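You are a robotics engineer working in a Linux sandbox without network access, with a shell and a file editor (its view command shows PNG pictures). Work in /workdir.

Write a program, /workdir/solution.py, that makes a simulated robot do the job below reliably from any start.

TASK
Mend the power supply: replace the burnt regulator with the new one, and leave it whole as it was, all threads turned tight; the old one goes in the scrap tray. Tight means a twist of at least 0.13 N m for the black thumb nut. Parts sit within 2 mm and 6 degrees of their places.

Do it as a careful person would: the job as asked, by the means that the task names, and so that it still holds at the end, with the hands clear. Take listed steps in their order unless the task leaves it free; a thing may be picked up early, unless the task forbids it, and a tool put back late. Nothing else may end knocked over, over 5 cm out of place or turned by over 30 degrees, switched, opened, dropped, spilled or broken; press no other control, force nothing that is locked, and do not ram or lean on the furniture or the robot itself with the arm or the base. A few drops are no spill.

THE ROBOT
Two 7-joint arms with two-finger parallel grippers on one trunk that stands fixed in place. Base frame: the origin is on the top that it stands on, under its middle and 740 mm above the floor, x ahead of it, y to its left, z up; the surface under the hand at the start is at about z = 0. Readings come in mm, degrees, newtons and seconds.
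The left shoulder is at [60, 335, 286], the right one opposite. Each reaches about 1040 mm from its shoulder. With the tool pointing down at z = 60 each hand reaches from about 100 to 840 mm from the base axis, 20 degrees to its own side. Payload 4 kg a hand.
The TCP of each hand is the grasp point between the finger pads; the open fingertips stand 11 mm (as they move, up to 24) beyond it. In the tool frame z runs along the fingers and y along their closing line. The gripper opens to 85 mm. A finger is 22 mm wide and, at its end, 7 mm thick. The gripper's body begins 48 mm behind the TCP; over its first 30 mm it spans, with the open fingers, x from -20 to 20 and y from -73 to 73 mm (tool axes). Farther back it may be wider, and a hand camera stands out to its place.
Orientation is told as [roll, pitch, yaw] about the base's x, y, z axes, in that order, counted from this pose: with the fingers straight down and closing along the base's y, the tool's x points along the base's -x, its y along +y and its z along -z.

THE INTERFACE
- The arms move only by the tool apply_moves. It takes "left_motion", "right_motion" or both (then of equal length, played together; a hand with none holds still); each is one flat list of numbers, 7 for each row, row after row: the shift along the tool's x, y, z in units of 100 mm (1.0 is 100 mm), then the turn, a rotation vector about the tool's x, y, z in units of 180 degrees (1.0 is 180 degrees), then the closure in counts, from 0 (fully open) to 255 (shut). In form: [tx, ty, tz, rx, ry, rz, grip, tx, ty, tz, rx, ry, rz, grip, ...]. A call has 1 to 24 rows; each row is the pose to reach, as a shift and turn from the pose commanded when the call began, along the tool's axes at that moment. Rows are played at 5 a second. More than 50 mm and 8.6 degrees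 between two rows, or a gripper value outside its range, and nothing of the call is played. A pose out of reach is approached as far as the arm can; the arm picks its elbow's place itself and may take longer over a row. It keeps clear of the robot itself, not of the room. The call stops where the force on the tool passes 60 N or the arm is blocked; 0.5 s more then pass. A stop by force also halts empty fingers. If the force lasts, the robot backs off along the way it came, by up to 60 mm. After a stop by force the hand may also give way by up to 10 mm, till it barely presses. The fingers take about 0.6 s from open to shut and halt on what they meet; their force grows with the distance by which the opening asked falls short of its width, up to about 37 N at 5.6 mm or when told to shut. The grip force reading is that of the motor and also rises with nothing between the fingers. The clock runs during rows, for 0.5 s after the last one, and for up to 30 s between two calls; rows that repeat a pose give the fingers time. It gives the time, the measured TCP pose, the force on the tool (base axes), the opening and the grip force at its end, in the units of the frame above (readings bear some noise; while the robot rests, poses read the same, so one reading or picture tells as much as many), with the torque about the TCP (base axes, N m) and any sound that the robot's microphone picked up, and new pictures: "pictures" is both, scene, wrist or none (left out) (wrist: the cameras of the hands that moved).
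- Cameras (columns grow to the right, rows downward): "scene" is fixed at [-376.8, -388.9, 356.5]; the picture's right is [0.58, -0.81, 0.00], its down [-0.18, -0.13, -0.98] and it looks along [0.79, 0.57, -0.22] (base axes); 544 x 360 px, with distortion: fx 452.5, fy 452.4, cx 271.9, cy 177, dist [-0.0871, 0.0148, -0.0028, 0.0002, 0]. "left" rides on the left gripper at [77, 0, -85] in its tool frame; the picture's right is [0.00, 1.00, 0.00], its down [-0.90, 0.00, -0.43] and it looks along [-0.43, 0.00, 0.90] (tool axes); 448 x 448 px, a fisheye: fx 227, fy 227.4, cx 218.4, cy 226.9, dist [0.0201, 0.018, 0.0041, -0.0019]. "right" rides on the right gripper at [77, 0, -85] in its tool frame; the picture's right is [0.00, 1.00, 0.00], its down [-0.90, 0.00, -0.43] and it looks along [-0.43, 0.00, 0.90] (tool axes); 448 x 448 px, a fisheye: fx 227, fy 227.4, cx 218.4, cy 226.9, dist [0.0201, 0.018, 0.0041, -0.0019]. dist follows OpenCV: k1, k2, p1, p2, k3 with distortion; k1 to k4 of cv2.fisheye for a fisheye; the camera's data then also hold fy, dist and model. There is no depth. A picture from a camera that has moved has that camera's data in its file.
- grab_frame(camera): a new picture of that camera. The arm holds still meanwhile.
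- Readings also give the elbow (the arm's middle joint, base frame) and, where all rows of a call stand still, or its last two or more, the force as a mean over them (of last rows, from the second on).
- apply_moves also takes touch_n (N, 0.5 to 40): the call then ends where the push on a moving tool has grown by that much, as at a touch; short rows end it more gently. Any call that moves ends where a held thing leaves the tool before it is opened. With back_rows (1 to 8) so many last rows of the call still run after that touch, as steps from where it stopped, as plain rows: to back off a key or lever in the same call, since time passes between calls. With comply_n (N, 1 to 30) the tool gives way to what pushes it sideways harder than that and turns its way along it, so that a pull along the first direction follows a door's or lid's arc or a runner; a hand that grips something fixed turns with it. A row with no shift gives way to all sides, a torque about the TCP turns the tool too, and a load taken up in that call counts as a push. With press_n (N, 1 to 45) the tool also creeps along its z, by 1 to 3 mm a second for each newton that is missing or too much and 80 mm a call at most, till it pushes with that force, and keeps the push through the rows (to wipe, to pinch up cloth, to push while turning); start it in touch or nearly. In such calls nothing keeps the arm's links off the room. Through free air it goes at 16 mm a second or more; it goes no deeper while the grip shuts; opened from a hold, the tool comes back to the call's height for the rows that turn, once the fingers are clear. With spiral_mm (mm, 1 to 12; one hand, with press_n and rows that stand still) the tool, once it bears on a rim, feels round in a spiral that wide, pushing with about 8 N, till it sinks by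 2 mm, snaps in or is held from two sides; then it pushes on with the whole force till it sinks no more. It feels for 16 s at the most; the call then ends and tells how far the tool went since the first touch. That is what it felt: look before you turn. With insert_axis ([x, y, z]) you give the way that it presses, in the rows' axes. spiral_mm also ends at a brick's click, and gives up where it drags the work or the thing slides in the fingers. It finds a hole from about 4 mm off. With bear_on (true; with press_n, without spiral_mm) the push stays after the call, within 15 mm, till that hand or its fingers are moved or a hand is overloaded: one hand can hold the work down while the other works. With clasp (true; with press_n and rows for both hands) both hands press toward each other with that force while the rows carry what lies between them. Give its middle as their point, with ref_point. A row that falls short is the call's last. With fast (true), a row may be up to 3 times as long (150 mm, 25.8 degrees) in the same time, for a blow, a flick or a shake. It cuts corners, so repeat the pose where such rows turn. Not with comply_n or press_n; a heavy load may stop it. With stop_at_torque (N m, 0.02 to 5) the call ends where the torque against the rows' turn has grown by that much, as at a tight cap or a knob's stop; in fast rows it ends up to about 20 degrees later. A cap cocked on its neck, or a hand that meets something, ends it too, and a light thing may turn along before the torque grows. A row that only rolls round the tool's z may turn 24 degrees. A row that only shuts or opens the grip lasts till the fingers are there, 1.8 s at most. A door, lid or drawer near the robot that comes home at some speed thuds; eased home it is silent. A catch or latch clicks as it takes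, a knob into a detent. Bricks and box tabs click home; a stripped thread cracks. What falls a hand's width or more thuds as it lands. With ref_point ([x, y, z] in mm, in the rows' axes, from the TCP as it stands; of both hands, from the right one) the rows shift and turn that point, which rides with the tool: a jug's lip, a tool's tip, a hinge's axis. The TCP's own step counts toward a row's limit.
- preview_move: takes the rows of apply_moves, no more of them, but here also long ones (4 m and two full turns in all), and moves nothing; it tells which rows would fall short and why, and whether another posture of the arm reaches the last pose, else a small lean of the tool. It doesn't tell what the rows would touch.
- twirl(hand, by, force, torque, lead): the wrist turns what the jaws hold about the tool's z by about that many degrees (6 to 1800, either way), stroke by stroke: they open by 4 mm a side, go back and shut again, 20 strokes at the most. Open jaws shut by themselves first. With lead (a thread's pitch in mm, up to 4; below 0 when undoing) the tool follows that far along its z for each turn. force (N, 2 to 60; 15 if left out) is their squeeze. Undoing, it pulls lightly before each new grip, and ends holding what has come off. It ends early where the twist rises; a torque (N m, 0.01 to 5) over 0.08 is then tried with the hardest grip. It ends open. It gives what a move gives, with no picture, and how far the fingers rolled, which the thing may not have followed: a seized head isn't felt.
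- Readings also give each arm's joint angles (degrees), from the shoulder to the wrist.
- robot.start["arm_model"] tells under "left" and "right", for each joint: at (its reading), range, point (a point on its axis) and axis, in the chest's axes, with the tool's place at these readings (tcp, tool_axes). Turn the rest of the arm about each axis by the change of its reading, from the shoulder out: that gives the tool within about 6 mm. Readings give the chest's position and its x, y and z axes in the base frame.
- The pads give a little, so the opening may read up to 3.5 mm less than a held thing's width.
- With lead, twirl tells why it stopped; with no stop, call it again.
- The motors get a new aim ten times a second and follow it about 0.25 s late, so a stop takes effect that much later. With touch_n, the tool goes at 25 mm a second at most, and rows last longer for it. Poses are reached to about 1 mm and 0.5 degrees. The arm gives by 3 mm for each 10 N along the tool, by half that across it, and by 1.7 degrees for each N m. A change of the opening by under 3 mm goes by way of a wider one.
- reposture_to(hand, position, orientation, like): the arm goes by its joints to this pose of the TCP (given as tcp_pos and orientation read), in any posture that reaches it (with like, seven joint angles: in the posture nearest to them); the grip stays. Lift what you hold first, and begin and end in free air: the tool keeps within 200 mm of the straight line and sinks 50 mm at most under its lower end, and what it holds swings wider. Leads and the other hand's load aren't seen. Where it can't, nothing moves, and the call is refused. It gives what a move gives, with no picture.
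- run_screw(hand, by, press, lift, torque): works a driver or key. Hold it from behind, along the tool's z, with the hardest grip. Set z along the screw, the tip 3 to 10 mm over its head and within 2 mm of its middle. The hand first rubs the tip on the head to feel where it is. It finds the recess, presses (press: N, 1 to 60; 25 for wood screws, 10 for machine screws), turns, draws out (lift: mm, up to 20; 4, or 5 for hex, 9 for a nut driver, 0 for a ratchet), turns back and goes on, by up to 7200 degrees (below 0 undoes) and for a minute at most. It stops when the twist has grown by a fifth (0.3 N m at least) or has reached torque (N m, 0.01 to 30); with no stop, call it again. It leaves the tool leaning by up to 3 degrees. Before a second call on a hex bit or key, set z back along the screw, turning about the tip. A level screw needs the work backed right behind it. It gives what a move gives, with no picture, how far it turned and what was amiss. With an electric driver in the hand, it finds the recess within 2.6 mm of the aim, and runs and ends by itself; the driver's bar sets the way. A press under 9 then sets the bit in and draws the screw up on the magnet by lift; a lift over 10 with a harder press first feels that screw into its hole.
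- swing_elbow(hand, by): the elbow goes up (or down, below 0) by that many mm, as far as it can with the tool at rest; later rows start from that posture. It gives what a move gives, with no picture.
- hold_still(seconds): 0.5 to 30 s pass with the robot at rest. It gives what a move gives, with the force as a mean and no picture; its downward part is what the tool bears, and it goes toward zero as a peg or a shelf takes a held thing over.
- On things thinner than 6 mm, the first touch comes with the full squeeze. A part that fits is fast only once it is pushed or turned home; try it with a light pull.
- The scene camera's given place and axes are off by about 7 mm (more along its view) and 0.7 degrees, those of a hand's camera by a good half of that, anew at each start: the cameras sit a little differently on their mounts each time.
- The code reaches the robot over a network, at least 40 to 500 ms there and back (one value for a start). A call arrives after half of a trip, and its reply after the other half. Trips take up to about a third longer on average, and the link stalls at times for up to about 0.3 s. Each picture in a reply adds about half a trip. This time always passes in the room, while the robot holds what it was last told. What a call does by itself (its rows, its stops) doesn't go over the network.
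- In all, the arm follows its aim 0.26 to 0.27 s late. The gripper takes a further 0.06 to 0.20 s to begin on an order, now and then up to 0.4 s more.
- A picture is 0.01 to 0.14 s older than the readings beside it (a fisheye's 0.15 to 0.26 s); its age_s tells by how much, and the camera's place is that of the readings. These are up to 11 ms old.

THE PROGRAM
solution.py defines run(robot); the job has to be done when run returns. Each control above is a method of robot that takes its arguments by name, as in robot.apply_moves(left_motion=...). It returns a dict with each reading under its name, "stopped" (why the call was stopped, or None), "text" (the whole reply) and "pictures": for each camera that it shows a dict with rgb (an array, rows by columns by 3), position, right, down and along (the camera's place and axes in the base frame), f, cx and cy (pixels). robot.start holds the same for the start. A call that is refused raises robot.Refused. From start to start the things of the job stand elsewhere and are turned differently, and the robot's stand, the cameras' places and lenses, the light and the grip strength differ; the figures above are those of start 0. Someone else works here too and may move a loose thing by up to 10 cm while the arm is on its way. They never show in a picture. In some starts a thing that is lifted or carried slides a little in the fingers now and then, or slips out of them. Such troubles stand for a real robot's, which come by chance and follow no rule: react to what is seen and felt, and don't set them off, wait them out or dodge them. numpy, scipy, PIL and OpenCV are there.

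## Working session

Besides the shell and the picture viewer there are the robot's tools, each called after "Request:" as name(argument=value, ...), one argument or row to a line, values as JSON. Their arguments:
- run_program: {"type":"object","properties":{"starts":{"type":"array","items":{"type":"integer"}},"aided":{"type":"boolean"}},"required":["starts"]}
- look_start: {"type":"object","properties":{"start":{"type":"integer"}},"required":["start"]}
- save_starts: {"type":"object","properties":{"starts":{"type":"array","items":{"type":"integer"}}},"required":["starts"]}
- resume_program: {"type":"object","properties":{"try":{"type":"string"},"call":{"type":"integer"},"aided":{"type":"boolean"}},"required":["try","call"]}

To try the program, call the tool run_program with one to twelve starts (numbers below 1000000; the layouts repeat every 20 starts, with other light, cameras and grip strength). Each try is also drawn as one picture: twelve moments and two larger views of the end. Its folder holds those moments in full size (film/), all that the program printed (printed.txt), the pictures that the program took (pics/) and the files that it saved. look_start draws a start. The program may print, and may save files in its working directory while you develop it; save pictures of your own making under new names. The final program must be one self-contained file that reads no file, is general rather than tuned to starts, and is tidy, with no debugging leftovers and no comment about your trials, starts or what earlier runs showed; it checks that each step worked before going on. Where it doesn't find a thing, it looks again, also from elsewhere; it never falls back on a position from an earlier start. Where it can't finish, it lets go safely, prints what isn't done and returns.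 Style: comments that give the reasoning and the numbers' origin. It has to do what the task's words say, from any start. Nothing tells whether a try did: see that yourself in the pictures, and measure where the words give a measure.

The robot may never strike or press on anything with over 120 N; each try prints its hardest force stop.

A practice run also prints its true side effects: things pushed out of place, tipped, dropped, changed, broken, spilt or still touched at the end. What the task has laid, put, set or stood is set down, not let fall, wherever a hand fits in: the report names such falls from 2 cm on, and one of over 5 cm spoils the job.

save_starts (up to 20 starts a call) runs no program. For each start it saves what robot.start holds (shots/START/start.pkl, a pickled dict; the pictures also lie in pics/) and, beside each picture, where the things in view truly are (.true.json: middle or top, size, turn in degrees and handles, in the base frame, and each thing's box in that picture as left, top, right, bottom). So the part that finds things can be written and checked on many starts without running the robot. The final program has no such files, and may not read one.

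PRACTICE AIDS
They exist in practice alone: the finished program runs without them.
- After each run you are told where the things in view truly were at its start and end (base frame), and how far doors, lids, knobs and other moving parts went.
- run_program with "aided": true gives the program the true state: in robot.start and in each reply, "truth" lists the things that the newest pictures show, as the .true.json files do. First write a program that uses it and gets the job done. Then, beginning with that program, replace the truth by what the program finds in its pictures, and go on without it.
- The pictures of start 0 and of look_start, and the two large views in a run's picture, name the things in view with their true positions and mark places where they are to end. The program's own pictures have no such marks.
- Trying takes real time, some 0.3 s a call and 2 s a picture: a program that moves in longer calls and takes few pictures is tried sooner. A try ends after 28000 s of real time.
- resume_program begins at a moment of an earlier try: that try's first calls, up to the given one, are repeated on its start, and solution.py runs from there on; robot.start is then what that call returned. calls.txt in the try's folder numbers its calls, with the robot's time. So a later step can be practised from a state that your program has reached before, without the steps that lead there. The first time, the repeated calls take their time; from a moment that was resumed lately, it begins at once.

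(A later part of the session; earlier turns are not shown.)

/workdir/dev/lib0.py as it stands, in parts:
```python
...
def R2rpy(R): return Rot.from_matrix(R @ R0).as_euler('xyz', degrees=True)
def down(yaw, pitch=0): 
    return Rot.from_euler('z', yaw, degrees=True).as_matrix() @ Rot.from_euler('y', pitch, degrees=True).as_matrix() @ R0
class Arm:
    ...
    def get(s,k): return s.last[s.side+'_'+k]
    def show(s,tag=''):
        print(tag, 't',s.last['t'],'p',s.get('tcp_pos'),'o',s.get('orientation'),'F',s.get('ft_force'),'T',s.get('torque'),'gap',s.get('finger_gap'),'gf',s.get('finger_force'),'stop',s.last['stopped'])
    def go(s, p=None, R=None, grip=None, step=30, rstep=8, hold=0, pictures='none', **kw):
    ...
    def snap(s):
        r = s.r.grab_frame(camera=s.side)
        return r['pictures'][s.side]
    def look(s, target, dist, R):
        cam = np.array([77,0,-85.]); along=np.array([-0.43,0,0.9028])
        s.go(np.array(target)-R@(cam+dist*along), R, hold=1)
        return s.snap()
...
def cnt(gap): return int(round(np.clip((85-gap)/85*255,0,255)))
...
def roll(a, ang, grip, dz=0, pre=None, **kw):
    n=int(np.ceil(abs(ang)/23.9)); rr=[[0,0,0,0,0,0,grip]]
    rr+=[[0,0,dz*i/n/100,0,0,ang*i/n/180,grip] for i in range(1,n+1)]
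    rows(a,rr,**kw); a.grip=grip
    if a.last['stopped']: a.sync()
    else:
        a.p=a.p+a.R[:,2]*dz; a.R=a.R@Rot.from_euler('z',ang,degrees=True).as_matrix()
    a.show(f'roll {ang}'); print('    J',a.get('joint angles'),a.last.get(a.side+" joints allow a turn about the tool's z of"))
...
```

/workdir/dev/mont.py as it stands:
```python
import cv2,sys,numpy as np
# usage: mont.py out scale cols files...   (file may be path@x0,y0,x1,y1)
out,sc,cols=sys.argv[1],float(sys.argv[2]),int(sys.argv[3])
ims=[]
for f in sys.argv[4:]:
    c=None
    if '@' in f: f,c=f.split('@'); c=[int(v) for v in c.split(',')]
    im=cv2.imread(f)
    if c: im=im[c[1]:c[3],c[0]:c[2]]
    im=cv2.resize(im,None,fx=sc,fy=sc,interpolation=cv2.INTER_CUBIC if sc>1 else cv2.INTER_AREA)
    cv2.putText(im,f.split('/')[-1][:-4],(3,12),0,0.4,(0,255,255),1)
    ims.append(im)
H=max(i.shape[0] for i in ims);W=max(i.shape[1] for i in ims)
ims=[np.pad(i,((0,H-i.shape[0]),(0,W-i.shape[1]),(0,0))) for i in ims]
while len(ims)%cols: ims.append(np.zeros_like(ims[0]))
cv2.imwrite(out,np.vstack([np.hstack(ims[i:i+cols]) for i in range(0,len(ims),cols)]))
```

Request:
resume_program(
  try="runs/006_start0",
  call=32,
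  aided=true,
)

```text
start 0: the program ran to its end; ended at 246 s after 78 calls; force stops 0; side effects: none; picture: runs/007_start0/film.png
truly, at the start (base frame, mm): power supply case middle [285.0, 149.0, 55.0], turned -100.0 degrees; regulator middle [160.0, 57.0, 7.0], turned 171.0 degrees; supply cover middle [290.0, 148.0, 84.0], turned -100.0 degrees; black thumb nut middle [299.0, 199.0, 109.0], turned -100.0 degrees; black thumb nut middle [282.0, 96.0, 109.0], turned -100.0 degrees; scrap tray top [307.0, -84.0, 4.0], turned -44.0 degrees; oscilloscope scale knob middle [574.0, 531.0, 115.0], turned to 0.0 degrees (shut 0.0, open 270.0); oscilloscope time knob middle [576.0, 489.0, 115.0], turned to 0.0 degrees (shut 0.0, open 270.0); oscilloscope level knob middle [575.0, 511.0, 72.0], turned to 0.0 degrees (shut 0.0, open 270.0); scrap tray middle [307.0, -84.0, 13.0], turned -44.0 degrees; fifth socket switch middle [756.0, 435.0, 337.0], turned to -7.0 degrees (shut -7.0, open 7.0); power supply leaflet middle [565.0, 116.0, 133.0], turned -93.0 degrees; sixth socket switch middle [756.0, 405.0, 337.0], turned to 7.0 degrees (shut -7.0, open 7.0); oscilloscope middle [644.0, 620.0, 80.0], turned -87.0 degrees; oscilloscope power button middle [569.0, 741.0, 19.0], slid to -0.0 (shut 0.0, open 2.0); tool box lid middle [613.0, -380.0, 167.0], turned to -0.0 degrees (shut 0.0, open 105.0)
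truly, at the end (base frame, mm): power supply case middle [285.0, 148.0, 55.0], turned -100.0 degrees; regulator middle [160.0, 57.0, 7.0], turned 171.0 degrees; supply cover middle [291.0, 147.0, 84.0], turned -100.0 degrees; black thumb nut middle [400.0, 70.0, 6.0], turned 51.0 degrees; black thumb nut middle [399.0, 18.0, 6.0], turned 53.0 degrees; scrap tray top [307.0, -84.0, 4.0], turned -44.0 degrees; oscilloscope scale knob middle [574.0, 531.0, 115.0], turned to 0.0 degrees (shut 0.0, open 270.0); oscilloscope time knob middle [576.0, 489.0, 115.0], turned to 0.0 degrees (shut 0.0, open 270.0); oscilloscope level knob middle [575.0, 511.0, 72.0], turned to 0.0 degrees (shut 0.0, open 270.0); power supply leaflet middle [565.0, 116.0, 133.0], turned -93.0 degrees; fifth socket switch middle [756.0, 435.0, 337.0], turned to -7.0 degrees (shut -7.0, open 7.0); scrap tray middle [307.0, -84.0, 13.0], turned -44.0 degrees; sixth socket switch middle [756.0, 405.0, 337.0], turned to 7.0 degrees (shut -7.0, open 7.0); oscilloscope middle [644.0, 620.0, 80.0], turned -87.0 degrees
truly, parts that move: oscilloscope scale knob turns from 0 (shut) to 270 (open) degrees: 0 at the start, 0 to 0 on the way, 0 at the end; oscilloscope time knob turns from 0 (shut) to 270 (open) degrees: 0 at the start, 0 to 0 on the way, 0 at the end; oscilloscope level knob turns from 0 (shut) to 270 (open) degrees: 0 at the start, 0 to 0 on the way, 0 at the end; fifth socket switch turns from -7 (shut) to 7 (open) degrees: -7 at the start, -7 to -7 on the way, -7 at the end; sixth socket switch turns from -7 (shut) to 7 (open) degrees: 7 at the start, 7 to 7 on the way, 7 at the end; oscilloscope power button slides from 0 (shut) to 2 (open) mm: -0 at the start, -0 to -0 on the way,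 -0 at the end; tool box lid turns from 0 (shut) to 105 (open) degrees: -0 at the start, -0 to -0 on the way, -0 at the end
 -60.0]
6 pull dz 1.8 F [-0.05, 0.03, 0.14]
6 pull2 dz 3.8 F [0.36, 0.17, 0.17]
     T {'name': 'power supply case', 'centre': [285.0, 148.0, 55.0], 'size': [172.0, 124.0, 110.0], 'yaw': -100.0, 'tilt': 0, 'foot_top_z': [0.0, 110.0]}
     T {'name': 'regulator', 'centre': [160.0, 57.0, 7.0], 'size': [40.0, 36.0, 14.0], 'yaw': 171.0, 'tilt': 0, 'foot_top_z': [0.0, 14.0]}
     T {'name': 'supply cover', 'centre': [291.0, 147.0, 84.0], 'size': [132.0, 76.0, 72.0], 'yaw': -100.0, 'tilt': 0, 'foot_top_z': [48.0, 120.0]}
     T {'name': 'black thumb nut', 'centre': [299.0, 198.0, 133.0], 'size': [22.0, 22.0, 12.0], 'yaw': 51.0, 'tilt': 0, 'foot_top_z': [127.0, 139.0]}
     T {'name': 'black thumb nut', 'centre': [399.0, 18.0, 6.0], 'size': [22.0, 22.0, 12.0], 'yaw': 53.0, 'tilt': 0, 'foot_top_z': [0.0, 12.0]}
     T {'name': 'scrap tray', 'top': [307.0, -84.0, 4.0], 'size': [114.0, 94.0], 'yaw': -44.0}
     T {'name': 'scrap tray', 'centre': [307.0, -84.0, 13.0], 'size': [120.0, 100.0, 26.0], 'yaw': -44.0, 'tilt': 0, 'foot_top_z': [0.0, 26.0]}
setdown t 237.1 p [400.8, 70.0, 26.1] o [0.0, -0.1, 40.4] F [-0.2, 0.2, 0.8] T [0.04, -0.01, 0.01] gap 21.6 gf 36.6 stop stopped in row 7 (right hand): the force on the tool changed by as much as was asked; the commanded pose now lies on the row's line, as far along as the tool got
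     T {'name': 'power supply case', 'centre': [285.0, 148.0, 55.0], 'size': [172.0, 124.0, 110.0], 'yaw': -100.0, 'tilt': 0, 'foot_top_z': [0.0, 110.0]}
     T {'name': 'regulator', 'centre': [160.0, 57.0, 7.0], 'size': [40.0, 36.0, 14.0], 'yaw': 171.0, 'tilt': 0, 'foot_top_z': [0.0, 14.0]}
     T {'name': 'supply cover', 'centre': [291.0, 147.0, 84.0], 'size': [132.0, 76.0, 72.0], 'yaw': -100.0, 'tilt': 0, 'foot_top_z': [48.0, 120.0]}
     T {'name': 'black thumb nut', 'centre': [400.0, 70.0, 6.0], 'size': [22.0, 22.0, 12.0], 'yaw': 51.0, 'tilt': 0, 'foot_top_z': [0.0, 12.0]}
     T {'name': 'black thumb nut', 'centre': [399.0, 18.0, 6.0], 'size': [22.0, 22.0, 12.0], 'yaw': 53.0, 'tilt': 0, 'foot_top_z': [0.0, 12.0]}
     T {'name': 'scrap tray', 'top': [307.0, -84.0, 4.0], 'size': [114.0, 94.0], 'yaw': -44.0}
     T {'name': 'scrap tray', 'centre': [307.0, -84.0, 13.0], 'size': [120.0, 100.0, 26.0], 'yaw': -44.0, 'tilt': 0, 'foot_top_z': [0.0, 26.0]}
roll 140 t 243.4 p [400.1, 70.1, 200.1] o [-0.2, 0.2, -99.8] F [0.1, 0.1, 0.3] T [-0.03, -0.01, -0.01] gap 36.4 gf 0.0 stop None
    J [69.8, 36.9, 35.8, 80.2, -22.3, 69.9, 48.4] [250.0, -190.0]
```

```bash
cd /workdir; ls runs; cat runs/007*/printed.txt | grep -v "    J" | grep -v "scrap\|'regulator" | cut -c1-170 | head -120
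```

```text
002_start1
003_start9
004_start0
005_start0
006_start0
007_start0
roll -330 t 56.4 p [281.8, 95.9, 130.6] o [-0.1, -0.3, 40.7] F [-1.9, 0.7, -4.9] T [0.06, -0.11, 0.01] gap 21.9 gf 37.2 stop None
2 pull dz 0.0 F [-0.08, 1.31, -8.64]
roll 330 t 63.8 p [281.8, 96.7, 130.1] o [-0.3, -0.1, 70.6] F [0.4, 0.7, -0.1] T [0.04, 0.0, 0.0] gap 34.8 gf 0.0 stop None
roll -330 t 69.7 p [282.2, 96.3, 131.5] o [-0.3, -0.3, 40.5] F [2.6, -1.3, -0.6] T [0.03, -0.11, -0.05] gap 21.6 gf 37.3 stop None
3 pull dz 0.0 F [1.92, -2.4, -4.72]
roll 330 t 77.3 p [282.9, 96.6, 132.3] o [-0.2, -0.1, 70.7] F [-0.6, 0.2, -0.5] T [0.04, 0.03, 0.02] gap 34.3 gf 0.1 stop None
roll -330 t 83.0 p [282.3, 96.3, 132.8] o [0.0, -0.5, 40.9] F [1.0, 0.6, 1.7] T [0.01, -0.11, -0.01] gap 22.1 gf 36.8 stop None
4 pull dz 0.0 F [1.98, 2.88, -1.87]
4 pull2 dz 0.1 F [2.5, 3.85, -5.86]
roll 330 t 91.9 p [281.5, 97.5, 133.3] o [0.0, 0.1, 70.5] F [0.0, 0.2, -1.1] T [0.0, 0.02, -0.01] gap 34.5 gf 0.1 stop None
roll -330 t 97.6 p [282.6, 96.7, 134.1] o [0.0, -0.2, 40.7] F [1.9, -0.1, 1.7] T [0.02, -0.15, -0.02] gap 22.0 gf 36.9 stop None
5 pull dz 0.0 F [3.32, 0.97, -1.34]
5 pull2 dz 0.0 F [3.05, 2.99, -5.16]
roll 330 t 106.3 p [281.3, 97.8, 133.8] o [-0.1, 0.0, 70.4] F [0.6, 0.7, -0.1] T [0.03, 0.0, -0.01] gap 33.8 gf 0.1 stop None
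roll -330 t 111.7 p [282.4, 96.5, 134.4] o [0.3, 0.0, 40.6] F [2.3, 1.2, -0.2] T [0.02, -0.05, 0.01] gap 21.8 gf 37.2 stop None
6 pull dz 0.9 F [2.07, 2.0, -0.67]
6 pull2 dz 2.6 F [-0.09, 0.21, 0.19]
     T {'name': 'power supply case', 'centre': [285.0, 148.0, 55.0], 'size': [172.0, 124.0, 110.0], 'yaw': -100.0, 'tilt': 0, 'foot_top_z': [0.0, 110.0]}
     T {'name': 'supply cover', 'centre': [291.0, 147.0, 84.0], 'size': [132.0, 76.0, 72.0], 'yaw': -100.0, 'tilt': 0, 'foot_top_z': [48.0, 120.0]}
     T {'name': 'black thumb nut', 'centre': [299.0, 198.0, 109.0], 'size': [22.0, 22.0, 12.0], 'yaw': -100.0, 'tilt': 0, 'foot_top_z': [103.0, 115.0]}
     T {'name': 'black thumb nut', 'centre': [281.0, 96.0, 132.0], 'size': [22.0, 22.0, 12.0], 'yaw': 51.0, 'tilt': 0, 'foot_top_z': [126.0, 138.0]}
setdown t 122.1 p [399.7, 19.9, 24.3] o [0.0, 0.1, 40.6] F [0.4, 0.1, 1.1] T [-0.01, 0.01, 0.02] gap 21.8 gf 37.1 stop stopped in row 7 (right hand): the force on the too
     T {'name': 'power supply case', 'centre': [285.0, 148.0, 55.0], 'size': [172.0, 124.0, 110.0], 'yaw': -100.0, 'tilt': 0, 'foot_top_z': [0.0, 110.0]}
     T {'name': 'supply cover', 'centre': [291.0, 147.0, 84.0], 'size': [132.0, 76.0, 72.0], 'yaw': -100.0, 'tilt': 0, 'foot_top_z': [48.0, 120.0]}
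     T {'name': 'black thumb nut', 'centre': [299.0, 198.0, 109.0], 'size': [22.0, 22.0, 12.0], 'yaw': -100.0, 'tilt': 0, 'foot_top_z': [103.0, 115.0]}
     T {'name': 'black thumb nut', 'centre': [399.0, 18.0, 6.0], 'size': [22.0, 22.0, 12.0], 'yaw': 53.0, 'tilt': 0, 'foot_top_z': [0.0, 12.0]}
roll 330 t 131.5 p [400.3, 19.9, 200.6] o [-0.1, -0.3, 70.3] F [0.3, 0.1, 0.1] T [0.01, 0.01, -0.02] gap 36.3 gf 0.0 stop None
 t 134.9 p [302.0, 197.5, 131.0] o [-0.1, -0.1, 70.5] F [-0.6, 0.6, 0.5] T [0.04, -0.02, 0.0] gap 36.3 gf 0.1 stop None
roll -330 t 140.9 p [299.2, 198.7, 131.9] o [-0.2, -0.2, 40.6] F [-2.3, -3.3, 3.2] T [0.01, 0.09, -0.01] gap 21.3 gf 36.8 stop None
0 pull dz 0.0 F [-1.96, -1.92, 0.81]
0 pull2 dz 0.0 F [-2.24, -1.23, -3.23]
roll 330 t 150.5 p [299.7, 199.8, 131.1] o [0.0, 0.1, 70.5] F [0.6, 0.2, 0.1] T [0.0, 0.02, -0.01] gap 33.8 gf 0.2 stop None
roll -330 t 156.5 p [299.7, 198.9, 131.3] o [-0.2, -0.1, 40.9] F [-3.3, -3.3, 2.2] T [-0.17, -0.06, -0.02] gap 22.0 gf 36.7 stop None
1 pull dz 0.0 F [-1.1, -0.3, -2.4]
roll 330 t 164.4 p [299.6, 199.7, 130.3] o [-0.3, -0.1, 70.7] F [0.2, -0.1, -0.7] T [0.01, 0.04, -0.01] gap 34.2 gf 0.1 stop None
roll -330 t 170.2 p [300.2, 199.3, 131.2] o [0.0, 0.1, 41.0] F [-1.5, -3.6, 0.2] T [-0.01, -0.02, -0.02] gap 22.0 gf 36.9 stop None
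2 pull dz 0.0 F [-0.94, -2.62, -3.38]
roll 330 t 178.2 p [299.7, 199.0, 131.7] o [-0.2, -0.2, 70.6] F [1.1, 0.7, 0.1] T [0.0, -0.04, -0.01] gap 33.7 gf 0.1 stop None
roll -330 t 184.2 p [299.7, 199.0, 132.1] o [-0.1, -0.2, 40.6] F [-1.4, -1.0, 0.1] T [-0.08, 0.01, 0.02] gap 21.9 gf 37.4 stop None
3 pull dz 0.0 F [-0.8, 0.35, -3.98]
roll 330 t 192.1 p [299.6, 197.9, 131.2] o [0.0, 0.1, 70.4] F [1.5, -0.5, 0.3] T [0.05, 0.02, 0.0] gap 34.4 gf 0.1 stop None
roll -330 t 198.2 p [299.5, 198.6, 132.3] o [0.0, 0.2, 41.0] F [-2.3, -1.5, -2.0] T [-0.08, -0.1, 0.0] gap 21.9 gf 36.8 stop None
4 pull dz 0.0 F [-1.46, 0.08, -3.33]
roll 330 t 206.4 p [299.9, 200.0, 132.6] o [-0.2, -0.1, 70.4] F [-1.5, 0.2, 0.1] T [-0.05, -0.02, -0.01] gap 34.6 gf 0.1 stop None
roll -330 t 212.1 p [300.5, 199.6, 133.3] o [-0.2, -0.1, 40.8] F [1.5, -0.6, -2.8] T [-0.02, -0.15, 0.04] gap 22.0 gf 36.9 stop None
5 pull dz 0.0 F [2.07, 1.92, -5.17]
roll 330 t 220.2 p [299.1, 199.4, 133.3] o [-0.3, -0.1, 70.4] F [-0.7, 0.1, 0.0] T [0.02, 0.04, 0.0] gap 33.3 gf 0.1 stop None
roll -330 t 226.3 p [299.9, 199.1, 134.2] o [0.1, -0.2, 40.6] F [-1.2, 0.4, 0.2] T [-0.01, -0.01, -0.01] gap 21.6 gf 37.1 stop None
6 pull dz 1.8 F [-0.05, 0.03, 0.14]
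6 pull2 dz 3.8 F [0.36, 0.17, 0.17]
     T {'name': 'power supply case', 'centre': [285.0, 148.0, 55.0], 'size': [172.0, 124.0, 110.0], 'yaw': -100.0, 'tilt': 0, 'foot_top_z': [0.0, 110.0]}
     T {'name': 'supply cover', 'centre': [291.0, 147.0, 84.0], 'size': [132.0, 76.0, 72.0], 'yaw': -100.0, 'tilt': 0, 'foot_top_z': [48.0, 120.0]}
     T {'name': 'black thumb nut', 'centre': [299.0, 198.0, 133.0], 'size': [22.0, 22.0, 12.0], 'yaw': 51.0, 'tilt': 0, 'foot_top_z': [127.0, 139.0]}
     T {'name': 'black thumb nut', 'centre': [399.0, 18.0, 6.0], 'size': [22.0, 22.0, 12.0], 'yaw': 53.0, 'tilt': 0, 'foot_top_z': [0.0, 12.0]}
setdown t 237.1 p [400.8, 70.0, 26.1] o [0.0, -0.1, 40.4] F [-0.2, 0.2, 0.8] T [0.04, -0.01, 0.01] gap 21.6 gf 36.6 stop stopped in row 7 (right hand): the force on the t
     T {'name': 'power supply case', 'centre': [285.0, 148.0, 55.0], 'size': [172.0, 124.0, 110.0], 'yaw': -100.0, 'tilt': 0, 'foot_top_z': [0.0, 110.0]}
     T {'name': 'supply cover', 'centre': [291.0, 147.0, 84.0], 'size': [132.0, 76.0, 72.0], 'yaw': -100.0, 'tilt': 0, 'foot_top_z': [48.0, 120.0]}
     T {'name': 'black thumb nut', 'centre': [400.0, 70.0, 6.0], 'size': [22.0, 22.0, 12.0], 'yaw': 51.0, 'tilt': 0, 'foot_top_z': [0.0, 12.0]}
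     T {'name': 'black thumb nut', 'centre': [399.0, 18.0, 6.0], 'size': [22.0, 22.0, 12.0], 'yaw': 53.0, 'tilt': 0, 'foot_top_z': [0.0, 12.0]}
roll 140 t 243.4 p [400.1, 70.1, 200.1] o [-0.2, 0.2, -99.8] F [0.1, 0.1, 0.3] T [-0.03, -0.01, -0.01] gap 36.4 gf 0.0 stop None
```

```bash
cd /workdir; cat >> dev/lib0.py <<'EOF'
import builtins
_log=open('log.txt','w')
def print(*a): builtins.print(*a,file=_log); _log.flush()
def truth(r):
    for t in r.get('truth',[]):
        if not t['name'].startswith(('osc','tool','fifth','sixth','power supply leaf','scrap')): print('     T',t['name'],t.get('centre',t.get('top')),t.get('size'),t.get('yaw'),t.get('tilt'),t.get('foot_top_z'),t.get('handles',''))
def yawto(a,yaw,p=None):
    cur=R2rpy(a.R)[2]; d=(yaw-cur+180)%360-180
    lim=a.last.get(a.side+" joints allow a turn about the tool's z of")
    if lim and not (lim[1]<=-d<=lim[0]): d-=360*np.sign(d)
    if abs(d)>10: roll(a,-d,a.grip)
    a.go(p,down(yaw))
def tsnap(a):
    truth(a.r.grab_frame(camera=a.side))
EOF
cat > dev/e5.py <<'EOF'
def run(robot):
    a = Arm(robot,'right')
    a.p=np.array([290.4,147.5,200]); a.R=down(-100); a.grip=cnt(36)
    yawto(a,-190); a.go([290.6,147.2,129.5],hold=1); a.snap()
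    a.go(grip=255); a.show('grip cover')
    a.go([290.6,147.2,150],step=4,hold=3); a.show('lift'); print(a.get('mean force')); 
    a.go([290.6,147.2,220],step=10,hold=3); a.show('lift'); print(a.get('mean force')); tsnap(a)
    a.go([290,310,220]); a.go([290,310,92]); a.go([290,310,70],step=2,touch_n=4); a.show('set')
    a.go(grip=cnt(36)); a.go([290,310,200]); tsnap(a)
    a.go(grip=0)
    c=np.array([290.4,147.5,90])
    for yaw in (-190,-100,-10):
        yawto(a,yaw); a.look(c,150,down(yaw)); tsnap(a)
    a.look(c,140,down(-10,22))
    a.look(c-[0,0,15],150,down(-10,-30))
    a.go([290.4,147.5,200],down(-10)); yawto(a,-100)
    a.look(c-[0,0,15],150,down(-100,-30))
    a.go([290.4,147.5,200],down(-100))
EOF
cat dev/lib0.py dev/e5.py > solution.py
```

```text
(no output)
```

Request:
resume_program(
  try="runs/007_start0",
  call=78,
  aided=true,
)

```text
start 0: the program crashed; ended at 184 s after 7 calls; force stops 1, the hardest at 89 N; side effects: none; picture: runs/008_start0/film.png
truly, at the start (base frame, mm): power supply case middle [285.0, 149.0, 55.0], turned -100.0 degrees; regulator middle [160.0, 57.0, 7.0], turned 171.0 degrees; supply cover middle [290.0, 148.0, 84.0], turned -100.0 degrees; black thumb nut middle [299.0, 199.0, 109.0], turned -100.0 degrees; black thumb nut middle [282.0, 96.0, 109.0], turned -100.0 degrees; scrap tray top [307.0, -84.0, 4.0], turned -44.0 degrees; oscilloscope scale knob middle [574.0, 531.0, 115.0], turned to 0.0 degrees (shut 0.0, open 270.0); oscilloscope time knob middle [576.0, 489.0, 115.0], turned to 0.0 degrees (shut 0.0, open 270.0); oscilloscope level knob middle [575.0, 511.0, 72.0], turned to 0.0 degrees (shut 0.0, open 270.0); scrap tray middle [307.0, -84.0, 13.0], turned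 -44.0 degrees; fifth socket switch middle [756.0, 435.0, 337.0], turned to -7.0 degrees (shut -7.0, open 7.0); power supply leaflet middle [565.0, 116.0, 133.0], turned -93.0 degrees; sixth socket switch middle [756.0, 405.0, 337.0], turned to 7.0 degrees (shut -7.0, open 7.0); oscilloscope middle [644.0, 620.0, 80.0], turned -87.0 degrees; oscilloscope power button middle [569.0, 741.0, 19.0], slid to -0.0 (shut 0.0, open 2.0); tool box lid middle [613.0, -380.0, 167.0], turned to -0.0 degrees (shut 0.0, open 105.0)
truly, at the end (base frame, mm): power supply case middle [282.0, 170.0, 55.0], turned -101.0 degrees; regulator middle [160.0, 57.0, 7.0], turned 171.0 degrees; supply cover middle [288.0, 169.0, 84.0], turned -101.0 degrees; black thumb nut middle [298.0, 220.0, 111.0], turned 151.0 degrees; black thumb nut middle [398.0, 19.0, 6.0], turned 53.0 degrees; scrap tray top [307.0, -84.0, 4.0], turned -44.0 degrees; oscilloscope scale knob middle [574.0, 531.0, 115.0], turned to 0.0 degrees (shut 0.0, open 270.0); oscilloscope time knob middle [576.0, 489.0, 115.0], turned to 0.0 degrees (shut 0.0, open 270.0); oscilloscope level knob middle [575.0, 511.0, 72.0], turned to 0.0 degrees (shut 0.0, open 270.0); fifth socket switch middle [756.0, 435.0, 337.0], turned to -7.0 degrees (shut -7.0, open 7.0); power supply leaflet middle [565.0, 116.0, 133.0], turned -93.0 degrees; sixth socket switch middle [756.0, 405.0, 337.0], turned to 7.0 degrees (shut -7.0, open 7.0); scrap tray middle [307.0, -84.0, 13.0], turned -44.0 degrees; oscilloscope middle [644.0, 620.0, 80.0], turned -87.0 degrees
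truly, parts that move: oscilloscope scale knob turns from 0 (shut) to 270 (open) degrees: 0 at the start, 0 to 0 on the way, 0 at the end; oscilloscope time knob turns from 0 (shut) to 270 (open) degrees: 0 at the start, 0 to 0 on the way, 0 at the end; oscilloscope level knob turns from 0 (shut) to 270 (open) degrees: 0 at the start, 0 to 0 on the way, 0 at the end; fifth socket switch turns from -7 (shut) to 7 (open) degrees: -7 at the start, -7 to -7 on the way, -7 at the end; sixth socket switch turns from -7 (shut) to 7 (open) degrees: 7 at the start, 7 to 7 on the way, 7 at the end; oscilloscope power button slides from 0 (shut) to 2 (open) mm: -0 at the start, -0 to -0 on the way, -0 at the end; tool box lid turns from 0 (shut) to 105 (open) degrees: -0 at the start, -0 to -0 on the way, -0 at the end
Traceback (most recent call last):
  File "solution.py", line 104, in run
    a.go([290.6,147.2,220],step=10,hold=3); a.show('lift'); print(a.get('mean force')); tsnap(a)
                                                                  ~~~~~^^^^^^^^^^^^^^
  File "solution.py", line 17, in get
    def get(s,k): return s.last[s.side+'_'+k]
                         ~~~~~~^^^^^^^^^^^^^^
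KeyError: 'right_mean force'
```

```bash
cd /workdir; ls runs/008*/ runs/008*/pics/*.png; cat runs/008*/log.txt | grep -v "    J" | cut -c1-170 | head -70; tail -3 runs/008*/calls.txt; wc -l runs/007*/calls.txt
```

```text
runs/008_start0/pics/109_right.png

runs/008_start0/:
calls.txt
film
film.png
log.txt
pics
printed.txt
solution.py
roll 90.00000000000001 t 173.7 p [300.7, 199.8, 135.3] o [0.1, 0.1, -49.5] F [0.4, -1.2, -0.3] T [-0.01, 0.02, -0.01] gap 35.6 gf 0.0 stop None
grip cover t 177.4 p [298.7, 199.3, 127.1] o [0.0, 0.0, -49.2] F [-3.4, -5.0, 5.4] T [-0.02, 0.05, 0.01] gap 21.6 gf 36.5 stop None
lift t 181.7 p [292.8, 161.6, 160.9] o [3.3, 1.8, -48.9] F [4.6, 19.8, 9.5] T [0.92, -0.31, 0.05] gap 22.7 gf 36.8 stop None
[4.6, 19.98, 9.44]
lift t 183.9 p [291.3, 149.3, 223.1] o [1.0, 0.5, -49.3] F [-0.2, 0.1, 0.3] T [-0.01, 0.0, 0.01] gap 0.1 gf 29.6 stop stopped in row 9 (right hand): the held thing left t
83 177.4 s apply_moves
84 181.7 s apply_moves
85 183.9 s apply_moves
110 runs/007_start0/calls.txt
```

Request:
resume_program(
  try="runs/007_start0",
  call=110,
  aided=true,
)

```text
start 0: the program ran to its end; ended at 290 s after 39 calls; force stops 0; side effects: none; picture: runs/009_start0/film.png
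truly, at the start (base frame, mm): power supply case middle [285.0, 149.0, 55.0], turned -100.0 degrees; regulator middle [160.0, 57.0, 7.0], turned 171.0 degrees; supply cover middle [290.0, 148.0, 84.0], turned -100.0 degrees; black thumb nut middle [299.0, 199.0, 109.0], turned -100.0 degrees; black thumb nut middle [282.0, 96.0, 109.0], turned -100.0 degrees; scrap tray top [307.0, -84.0, 4.0], turned -44.0 degrees; oscilloscope scale knob middle [574.0, 531.0, 115.0], turned to 0.0 degrees (shut 0.0, open 270.0); oscilloscope time knob middle [576.0, 489.0, 115.0], turned to 0.0 degrees (shut 0.0, open 270.0); oscilloscope level knob middle [575.0, 511.0, 72.0], turned to 0.0 degrees (shut 0.0, open 270.0); scrap tray middle [307.0, -84.0, 13.0], turned -44.0 degrees; fifth socket switch middle [756.0, 435.0, 337.0], turned to -7.0 degrees (shut -7.0, open 7.0); power supply leaflet middle [565.0, 116.0, 133.0], turned -93.0 degrees; sixth socket switch middle [756.0, 405.0, 337.0], turned to 7.0 degrees (shut -7.0, open 7.0); oscilloscope middle [644.0, 620.0, 80.0], turned -87.0 degrees; oscilloscope power button middle [569.0, 741.0, 19.0], slid to -0.0 (shut 0.0, open 2.0); tool box lid middle [613.0, -380.0, 167.0], turned to -0.0 degrees (shut 0.0, open 105.0)
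truly, at the end (base frame, mm): power supply case middle [285.0, 148.0, 55.0], turned -100.0 degrees; regulator middle [160.0, 57.0, 7.0], turned 171.0 degrees; heat sink middle [291.0, 147.0, 76.0], turned -100.0 degrees; cooling fan middle [291.0, 147.0, 91.0], turned -100.0 degrees; supply cover middle [290.0, 310.0, 36.0], turned -100.0 degrees; black thumb nut middle [401.0, 70.0, 6.0], turned 52.0 degrees; black thumb nut middle [398.0, 19.0, 6.0], turned 53.0 degrees; burnt regulator middle [291.0, 147.0, 55.0], turned -100.0 degrees; scrap tray top [307.0, -84.0, 4.0], turned -44.0 degrees; oscilloscope scale knob middle [574.0, 531.0, 115.0], turned to 0.0 degrees (shut 0.0, open 270.0); oscilloscope time knob middle [576.0, 489.0, 115.0], turned to 0.0 degrees (shut 0.0, open 270.0); oscilloscope level knob middle [575.0, 511.0, 72.0], turned to 0.0 degrees (shut 0.0, open 270.0); power supply leaflet middle [565.0, 116.0, 133.0], turned -93.0 degrees; fifth socket switch middle [756.0, 435.0, 337.0], turned to -7.0 degrees (shut -7.0, open 7.0); scrap tray middle [307.0, -84.0, 13.0], turned -44.0 degrees; sixth socket switch middle [756.0, 405.0, 337.0], turned to 7.0 degrees (shut -7.0, open 7.0)
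truly, parts that move: oscilloscope scale knob turns from 0 (shut) to 270 (open) degrees: 0 at the start, 0 to 0 on the way, 0 at the end; oscilloscope time knob turns from 0 (shut) to 270 (open) degrees: 0 at the start, 0 to 0 on the way, 0 at the end; oscilloscope level knob turns from 0 (shut) to 270 (open) degrees: 0 at the start, 0 to 0 on the way, 0 at the end; fifth socket switch turns from -7 (shut) to 7 (open) degrees: -7 at the start, -7 to -7 on the way, -7 at the end; sixth socket switch turns from -7 (shut) to 7 (open) degrees: 7 at the start, 7 to 7 on the way, 7 at the end; oscilloscope power button slides from 0 (shut) to 2 (open) mm: -0 at the start, -0 to -0 on the way, -0 at the end; tool box lid turns from 0 (shut) to 105 (open) degrees: -0 at the start, -0 to -0 on the way, -0 at the end
```

```bash
cd /workdir; ls runs/009*/pics/*.png; cat runs/009*/log.txt | grep -v "    J" | cut -c1-170 | head -70; tail -1 runs/009*/calls.txt
```

```text
runs/009_start0/pics/148_right.png
runs/009_start0/pics/153_right.png
runs/009_start0/pics/159_right.png
runs/009_start0/pics/164_right.png
runs/009_start0/pics/165_right.png
runs/009_start0/pics/169_right.png
runs/009_start0/pics/170_right.png
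runs/009_start0/pics/174_right.png
runs/009_start0/pics/175_right.png
runs/009_start0/pics/177_right.png
runs/009_start0/pics/180_right.png
runs/009_start0/pics/185_right.png
roll 90.00000000000001 t 248.4 p [289.8, 148.2, 201.1] o [-0.2, 0.1, 170.0] F [0.3, -1.1, -0.4] T [-0.02, 0.01, -0.01] gap 36.4 gf 0.0 stop None
grip cover t 251.8 p [289.4, 147.3, 129.8] o [0.1, -0.1, 170.3] F [0.8, 0.9, 0.7] T [-0.01, 0.04, -0.02] gap 11.9 gf 36.8 stop None
lift t 254.2 p [290.1, 147.4, 151.6] o [0.1, -0.1, 170.3] F [0.9, 0.0, -1.5] T [0.04, -0.04, -0.01] gap 11.9 gf 36.7 stop None
[-0.18, 0.22, -1.53]
lift t 256.8 p [290.4, 147.0, 222.6] o [0.1, -0.1, 170.3] F [0.7, 0.1, -1.5] T [-0.02, 0.0, 0.04] gap 11.9 gf 36.6 stop None
[-0.15, 0.11, -1.45]
     T power supply case [285.0, 148.0, 55.0] [172.0, 124.0, 110.0] -100.0 0 [0.0, 110.0] 
     T regulator [160.0, 57.0, 7.0] [40.0, 36.0, 14.0] 171.0 0 [0.0, 14.0] 
     T heat sink [291.0, 147.0, 76.0] [78.0, 50.0, 28.0] -100.0 0 [62.0, 90.0] 
     T supply cover [292.0, 147.0, 177.0] [132.0, 76.0, 72.0] -100.0 0 [141.0, 213.0] 
     T black thumb nut [401.0, 70.0, 6.0] [22.0, 22.0, 12.0] 52.0 0 [0.0, 12.0] 
     T black thumb nut [398.0, 19.0, 6.0] [22.0, 22.0, 12.0] 53.0 0 [0.0, 12.0] 
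set t 262.8 p [288.9, 309.9, 82.1] o [0.1, -0.1, 170.3] F [-0.4, -0.5, 1.0] T [0.03, -0.06, -0.02] gap 11.9 gf 36.6 stop stopped in row 8 (right hand): the force on the t
     T power supply case [285.0, 148.0, 55.0] [172.0, 124.0, 110.0] -100.0 0 [0.0, 110.0] 
     T regulator [160.0, 57.0, 7.0] [40.0, 36.0, 14.0] 171.0 0 [0.0, 14.0] 
     T heat sink [291.0, 147.0, 76.0] [78.0, 50.0, 28.0] -100.0 0 [62.0, 90.0] 
     T cooling fan [291.0, 147.0, 91.0] [50.0, 50.0, 15.0] -100.0 0 [83.0, 98.0] 
     T supply cover [290.0, 310.0, 36.0] [132.0, 76.0, 72.0] -100.0 0 [0.0, 72.0] 
     T black thumb nut [401.0, 70.0, 6.0] [22.0, 22.0, 12.0] 52.0 0 [0.0, 12.0] 
     T black thumb nut [398.0, 19.0, 6.0] [22.0, 22.0, 12.0] 53.0 0 [0.0, 12.0] 
     T power supply case [285.0, 148.0, 55.0] [172.0, 124.0, 110.0] -100.0 0 [0.0, 110.0] 
     T regulator [160.0, 57.0, 7.0] [40.0, 36.0, 14.0] 171.0 0 [0.0, 14.0] 
     T heat sink [291.0, 147.0, 76.0] [78.0, 50.0, 28.0] -100.0 0 [62.0, 90.0] 
     T cooling fan [291.0, 147.0, 91.0] [50.0, 50.0, 15.0] -100.0 0 [83.0, 98.0] 
     T supply cover [290.0, 310.0, 36.0] [132.0, 76.0, 72.0] -100.0 0 [0.0, 72.0] 
     T black thumb nut [401.0, 70.0, 6.0] [22.0, 22.0, 12.0] 52.0 0 [0.0, 12.0] 
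     T black thumb nut [398.0, 19.0, 6.0] [22.0, 22.0, 12.0] 53.0 0 [0.0, 12.0] 
roll -90.0 t 272.4 p [279.3, 150.2, 142.3] o [0.3, -0.1, -100.1] F [-0.1, -0.1, -0.2] T [0.01, -0.03, -0.01] gap 85.3 gf 0.0 stop None
     T power supply case [285.0, 148.0, 55.0] [172.0, 124.0, 110.0] -100.0 0 [0.0, 110.0] 
     T regulator [160.0, 57.0, 7.0] [40.0, 36.0, 14.0] 171.0 0 [0.0, 14.0] 
     T heat sink [291.0, 147.0, 76.0] [78.0, 50.0, 28.0] -100.0 0 [62.0, 90.0] 
     T cooling fan [291.0, 147.0, 91.0] [50.0, 50.0, 15.0] -100.0 0 [83.0, 98.0] 
     T supply cover [290.0, 310.0, 36.0] [132.0, 76.0, 72.0] -100.0 0 [0.0, 72.0] 
     T black thumb nut [401.0, 70.0, 6.0] [22.0, 22.0, 12.0] 52.0 0 [0.0, 12.0] 
     T black thumb nut [398.0, 19.0, 6.0] [22.0, 22.0, 12.0] 53.0 0 [0.0, 12.0] 
roll -90.0 t 276.6 p [288.4, 134.5, 142.1] o [0.1, 0.1, -10.1] F [-0.7, 0.4, -0.4] T [-0.02, -0.02, -0.02] gap 85.3 gf 0.0 stop None
     T power supply case [285.0, 148.0, 55.0] [172.0, 124.0, 110.0] -100.0 0 [0.0, 110.0] 
     T regulator [160.0, 57.0, 7.0] [40.0, 36.0, 14.0] 171.0 0 [0.0, 14.0] 
     T heat sink [291.0, 147.0, 76.0] [78.0, 50.0, 28.0] -100.0 0 [62.0, 90.0] 
     T cooling fan [291.0, 147.0, 91.0] [50.0, 50.0, 15.0] -100.0 0 [83.0, 98.0] 
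     T supply cover [290.0, 310.0, 36.0] [132.0, 76.0, 72.0] -100.0 0 [0.0, 72.0] 
     T black thumb nut [401.0, 70.0, 6.0] [22.0, 22.0, 12.0] 52.0 0 [0.0, 12.0] 
     T black thumb nut [398.0, 19.0, 6.0] [22.0, 22.0, 12.0] 53.0 0 [0.0, 12.0] 
roll 90.0 t 285.9 p [289.9, 147.9, 201.3] o [0.0, -0.1, -100.3] F [0.0, 0.2, -0.3] T [0.04, 0.03, -0.03] gap 85.3 gf 0.0 stop None
149 289.9 s apply_moves
```

```bash
cd /workdir; python3 dev/mont.py pics/a.png 2.4 3 runs/009_start0/pics/{164,169,174,177,180,185}_right.png@90,90,350,330
```

```text
(no output)
```

View /workdir/pics/a.png

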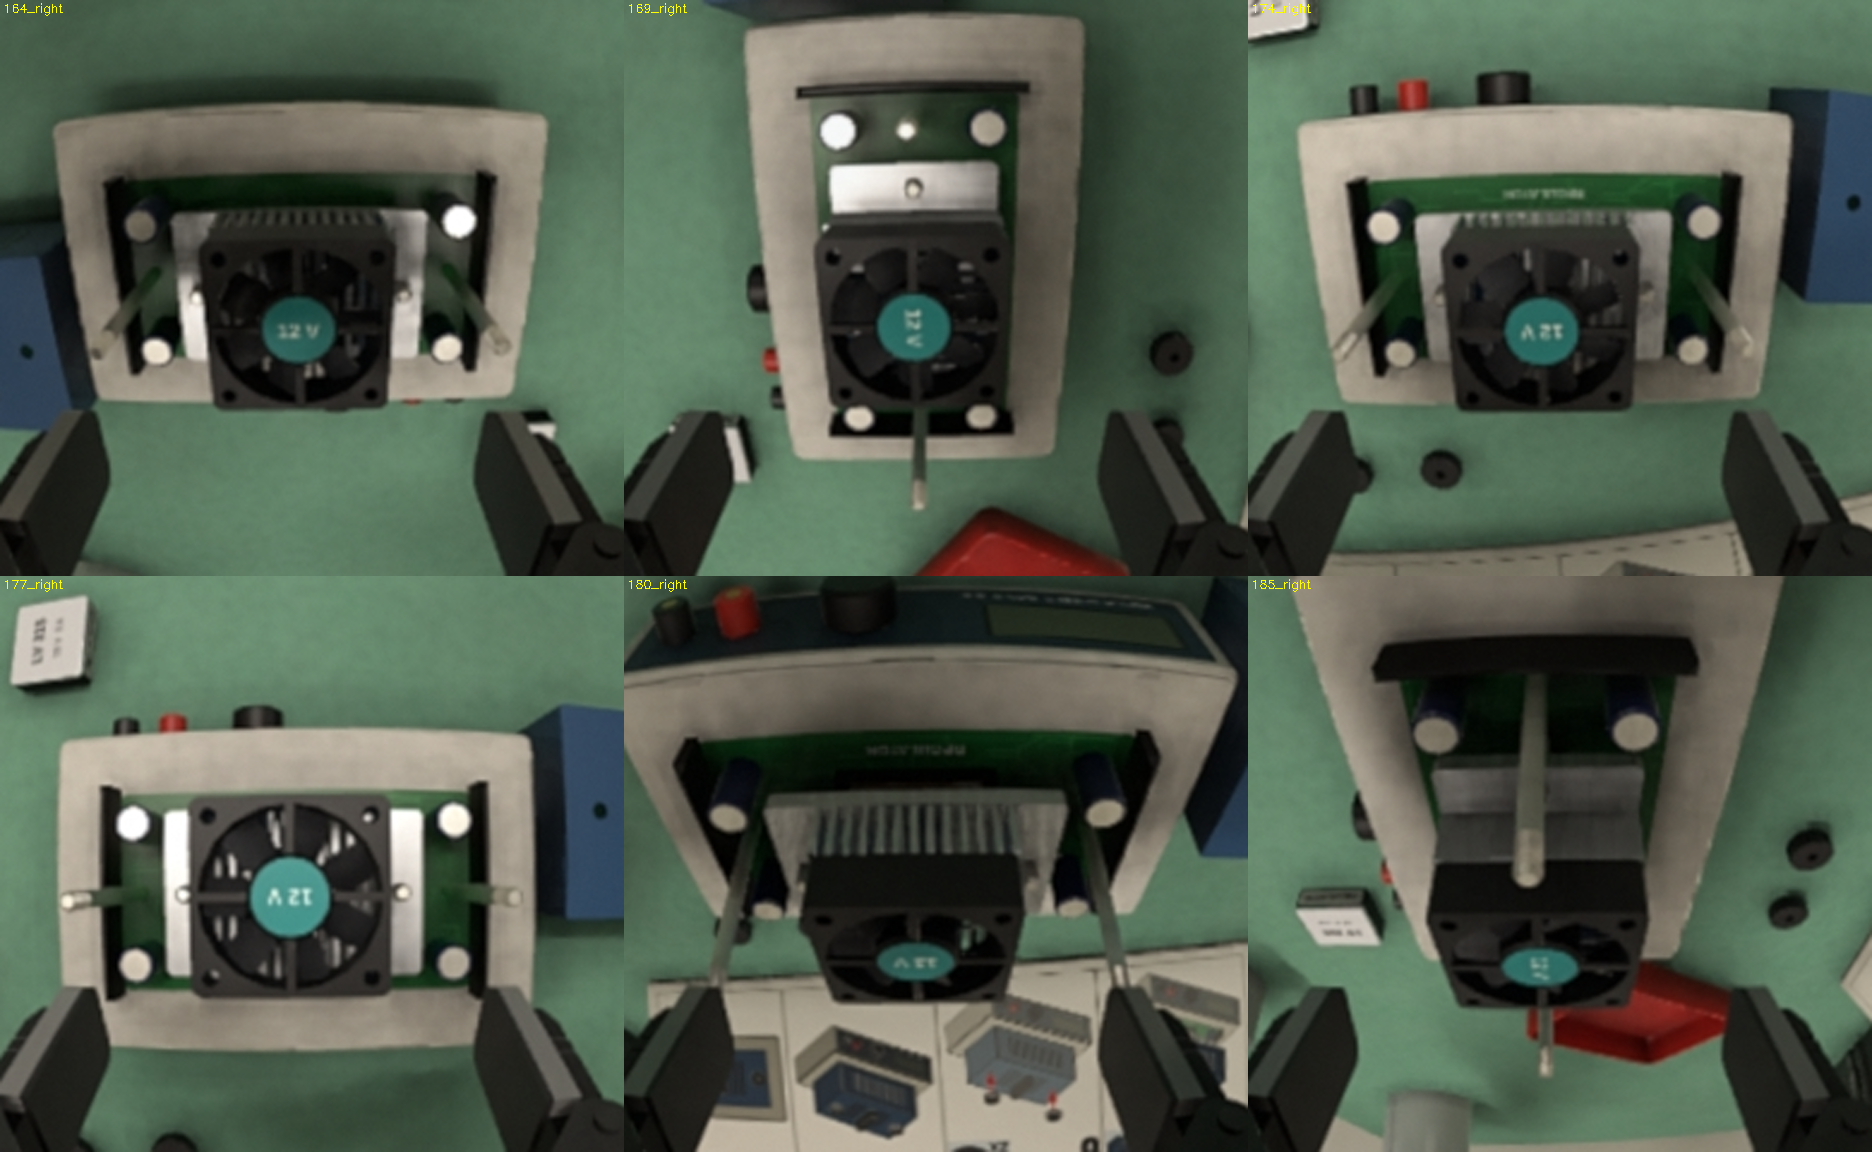

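```bash
cd /workdir; cat >> dev/lib0.py <<'EOF'
def truth(r,only=None):
    for t in r.get('truth',[]):
        if only and not any(o in t['name'] for o in only): continue
        if not t['name'].startswith(('osc','tool','fifth','sixth','power supply leaf','scrap')): print('     T',t['name'],t.get('centre',t.get('top')),t.get('size'),t.get('yaw'),t.get('tilt'),t.get('foot_top_z'),t.get('handles',''))
def tsnap(a,*only):
    truth(a.r.grab_frame(camera=a.side),only)
EOF
cat > dev/e6.py <<'EOF'
def run(robot):
    a = Arm(robot,'right')
    c=np.array([290.7,147.2])
    a.p=np.array([290.4,147.5,200]); a.R=down(-100); a.grip=0
    a.go([*c,106],grip=cnt(66),hold=1); a.go(grip=255); a.show('grip fan'); a.snap()
    for z in (108,110,113,118):
        a.go([*c,z],hold=2); a.show('lift'); print(a.get('mean force'))
    a.go([*c,180]); tsnap(a,'fan','sink')
    a.go([330,-230,180]); a.go([330,-230,30]); a.go([330,-230,10],step=2,touch_n=4); a.show('set')
    a.go(grip=cnt(66)); a.go([330,-230,100]); tsnap(a,'fan')
    a.go([330,-230,180]); a.go([*c,180],grip=0)
    a.look([*c,80],150,down(-100)); yawto(a,-10); a.look([*c,80],140,down(-10,22)); a.look([*c,75],150,down(-10,-30))
    a.go([*c,180],down(-10)); yawto(a,-100)
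    a.go([*c,88],grip=cnt(66),hold=1); a.go(grip=255); a.show('grip sink'); a.snap()
    for z in (90,92,95,100,110):
        a.go([*c,z],hold=2); a.show('lift'); print(a.get('mean force'))
    a.go([*c,180]); tsnap(a,'sink','burnt')
    a.go([210,-210,180]); a.go([210,-210,33]); a.go([210,-210,10],step=2,touch_n=4); a.show('set')
    a.go(grip=cnt(66)); a.go([210,-210,100]); tsnap(a,'sink')
    a.go([210,-210,180]); a.go([*c,180],grip=0)
    a.look([*c,62],170,down(-100)); yawto(a,-10); a.look([*c,62],160,down(-10,22)); a.look([*c,55],150,down(-10,-30))
    a.go([*c,180],down(-10)); yawto(a,-100)
EOF
cat dev/lib0.py dev/e6.py > solution.py
```

```text
(no output)
```

Request:
resume_program(
  try="runs/009_start0",
  call=149,
  aided=true,
)

```text
start 0: the program ran to its end; ended at 367 s after 57 calls; force stops 0; side effects: none; picture: runs/010_start0/film.png
truly, at the start (base frame, mm): power supply case middle [285.0, 149.0, 55.0], turned -100.0 degrees; regulator middle [160.0, 57.0, 7.0], turned 171.0 degrees; supply cover middle [290.0, 148.0, 84.0], turned -100.0 degrees; black thumb nut middle [299.0, 199.0, 109.0], turned -100.0 degrees; black thumb nut middle [282.0, 96.0, 109.0], turned -100.0 degrees; scrap tray top [307.0, -84.0, 4.0], turned -44.0 degrees; oscilloscope scale knob middle [574.0, 531.0, 115.0], turned to 0.0 degrees (shut 0.0, open 270.0); oscilloscope time knob middle [576.0, 489.0, 115.0], turned to 0.0 degrees (shut 0.0, open 270.0); oscilloscope level knob middle [575.0, 511.0, 72.0], turned to 0.0 degrees (shut 0.0, open 270.0); scrap tray middle [307.0, -84.0, 13.0], turned -44.0 degrees; fifth socket switch middle [756.0, 435.0, 337.0], turned to -7.0 degrees (shut -7.0, open 7.0); power supply leaflet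 middle [565.0, 116.0, 133.0], turned -93.0 degrees; sixth socket switch middle [756.0, 405.0, 337.0], turned to 7.0 degrees (shut -7.0, open 7.0); oscilloscope middle [644.0, 620.0, 80.0], turned -87.0 degrees; oscilloscope power button middle [569.0, 741.0, 19.0], slid to -0.0 (shut 0.0, open 2.0); tool box lid middle [613.0, -380.0, 167.0], turned to -0.0 degrees (shut 0.0, open 105.0)
truly, at the end (base frame, mm): power supply case middle [285.0, 148.0, 55.0], turned -100.0 degrees; regulator middle [160.0, 57.0, 7.0], turned 171.0 degrees; heat sink middle [210.0, -205.0, 14.0], turned -102.0 degrees; cooling fan middle [330.0, -228.0, 8.0], turned -100.0 degrees; supply cover middle [289.0, 310.0, 36.0], turned -100.0 degrees; black thumb nut middle [401.0, 70.0, 6.0], turned 52.0 degrees; black thumb nut middle [398.0, 19.0, 6.0], turned 53.0 degrees; burnt regulator middle [290.0, 147.0, 55.0], turned -100.0 degrees; scrap tray top [307.0, -84.0, 4.0], turned -44.0 degrees; oscilloscope scale knob middle [574.0, 531.0, 115.0], turned to 0.0 degrees (shut 0.0, open 270.0); oscilloscope time knob middle [576.0, 489.0, 115.0], turned to 0.0 degrees (shut 0.0, open 270.0); oscilloscope level knob middle [575.0, 511.0, 72.0], turned to 0.0 degrees (shut 0.0, open 270.0); power supply leaflet middle [565.0, 116.0, 133.0], turned -93.0 degrees; scrap tray middle [307.0, -84.0, 13.0], turned -44.0 degrees; fifth socket switch middle [756.0, 435.0, 337.0], turned to -7.0 degrees (shut -7.0, open 7.0); sixth socket switch middle [756.0, 405.0, 337.0], turned to 7.0 degrees (shut -7.0, open 7.0)
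truly, parts that move: oscilloscope scale knob turns from 0 (shut) to 270 (open) degrees: 0 at the start, 0 to 0 on the way, 0 at the end; oscilloscope time knob turns from 0 (shut) to 270 (open) degrees: 0 at the start, 0 to 0 on the way, 0 at the end; oscilloscope level knob turns from 0 (shut) to 270 (open) degrees: 0 at the start, 0 to 0 on the way, 0 at the end; fifth socket switch turns from -7 (shut) to 7 (open) degrees: -7 at the start, -7 to -7 on the way, -7 at the end; sixth socket switch turns from -7 (shut) to 7 (open) degrees: 7 at the start, 7 to 7 on the way, 7 at the end; oscilloscope power button slides from 0 (shut) to 2 (open) mm: -0 at the start, -0 to -0 on the way, -0 at the end; tool box lid turns from 0 (shut) to 105 (open) degrees: -0 at the start, -0 to -0 on the way, -0 at the end
```

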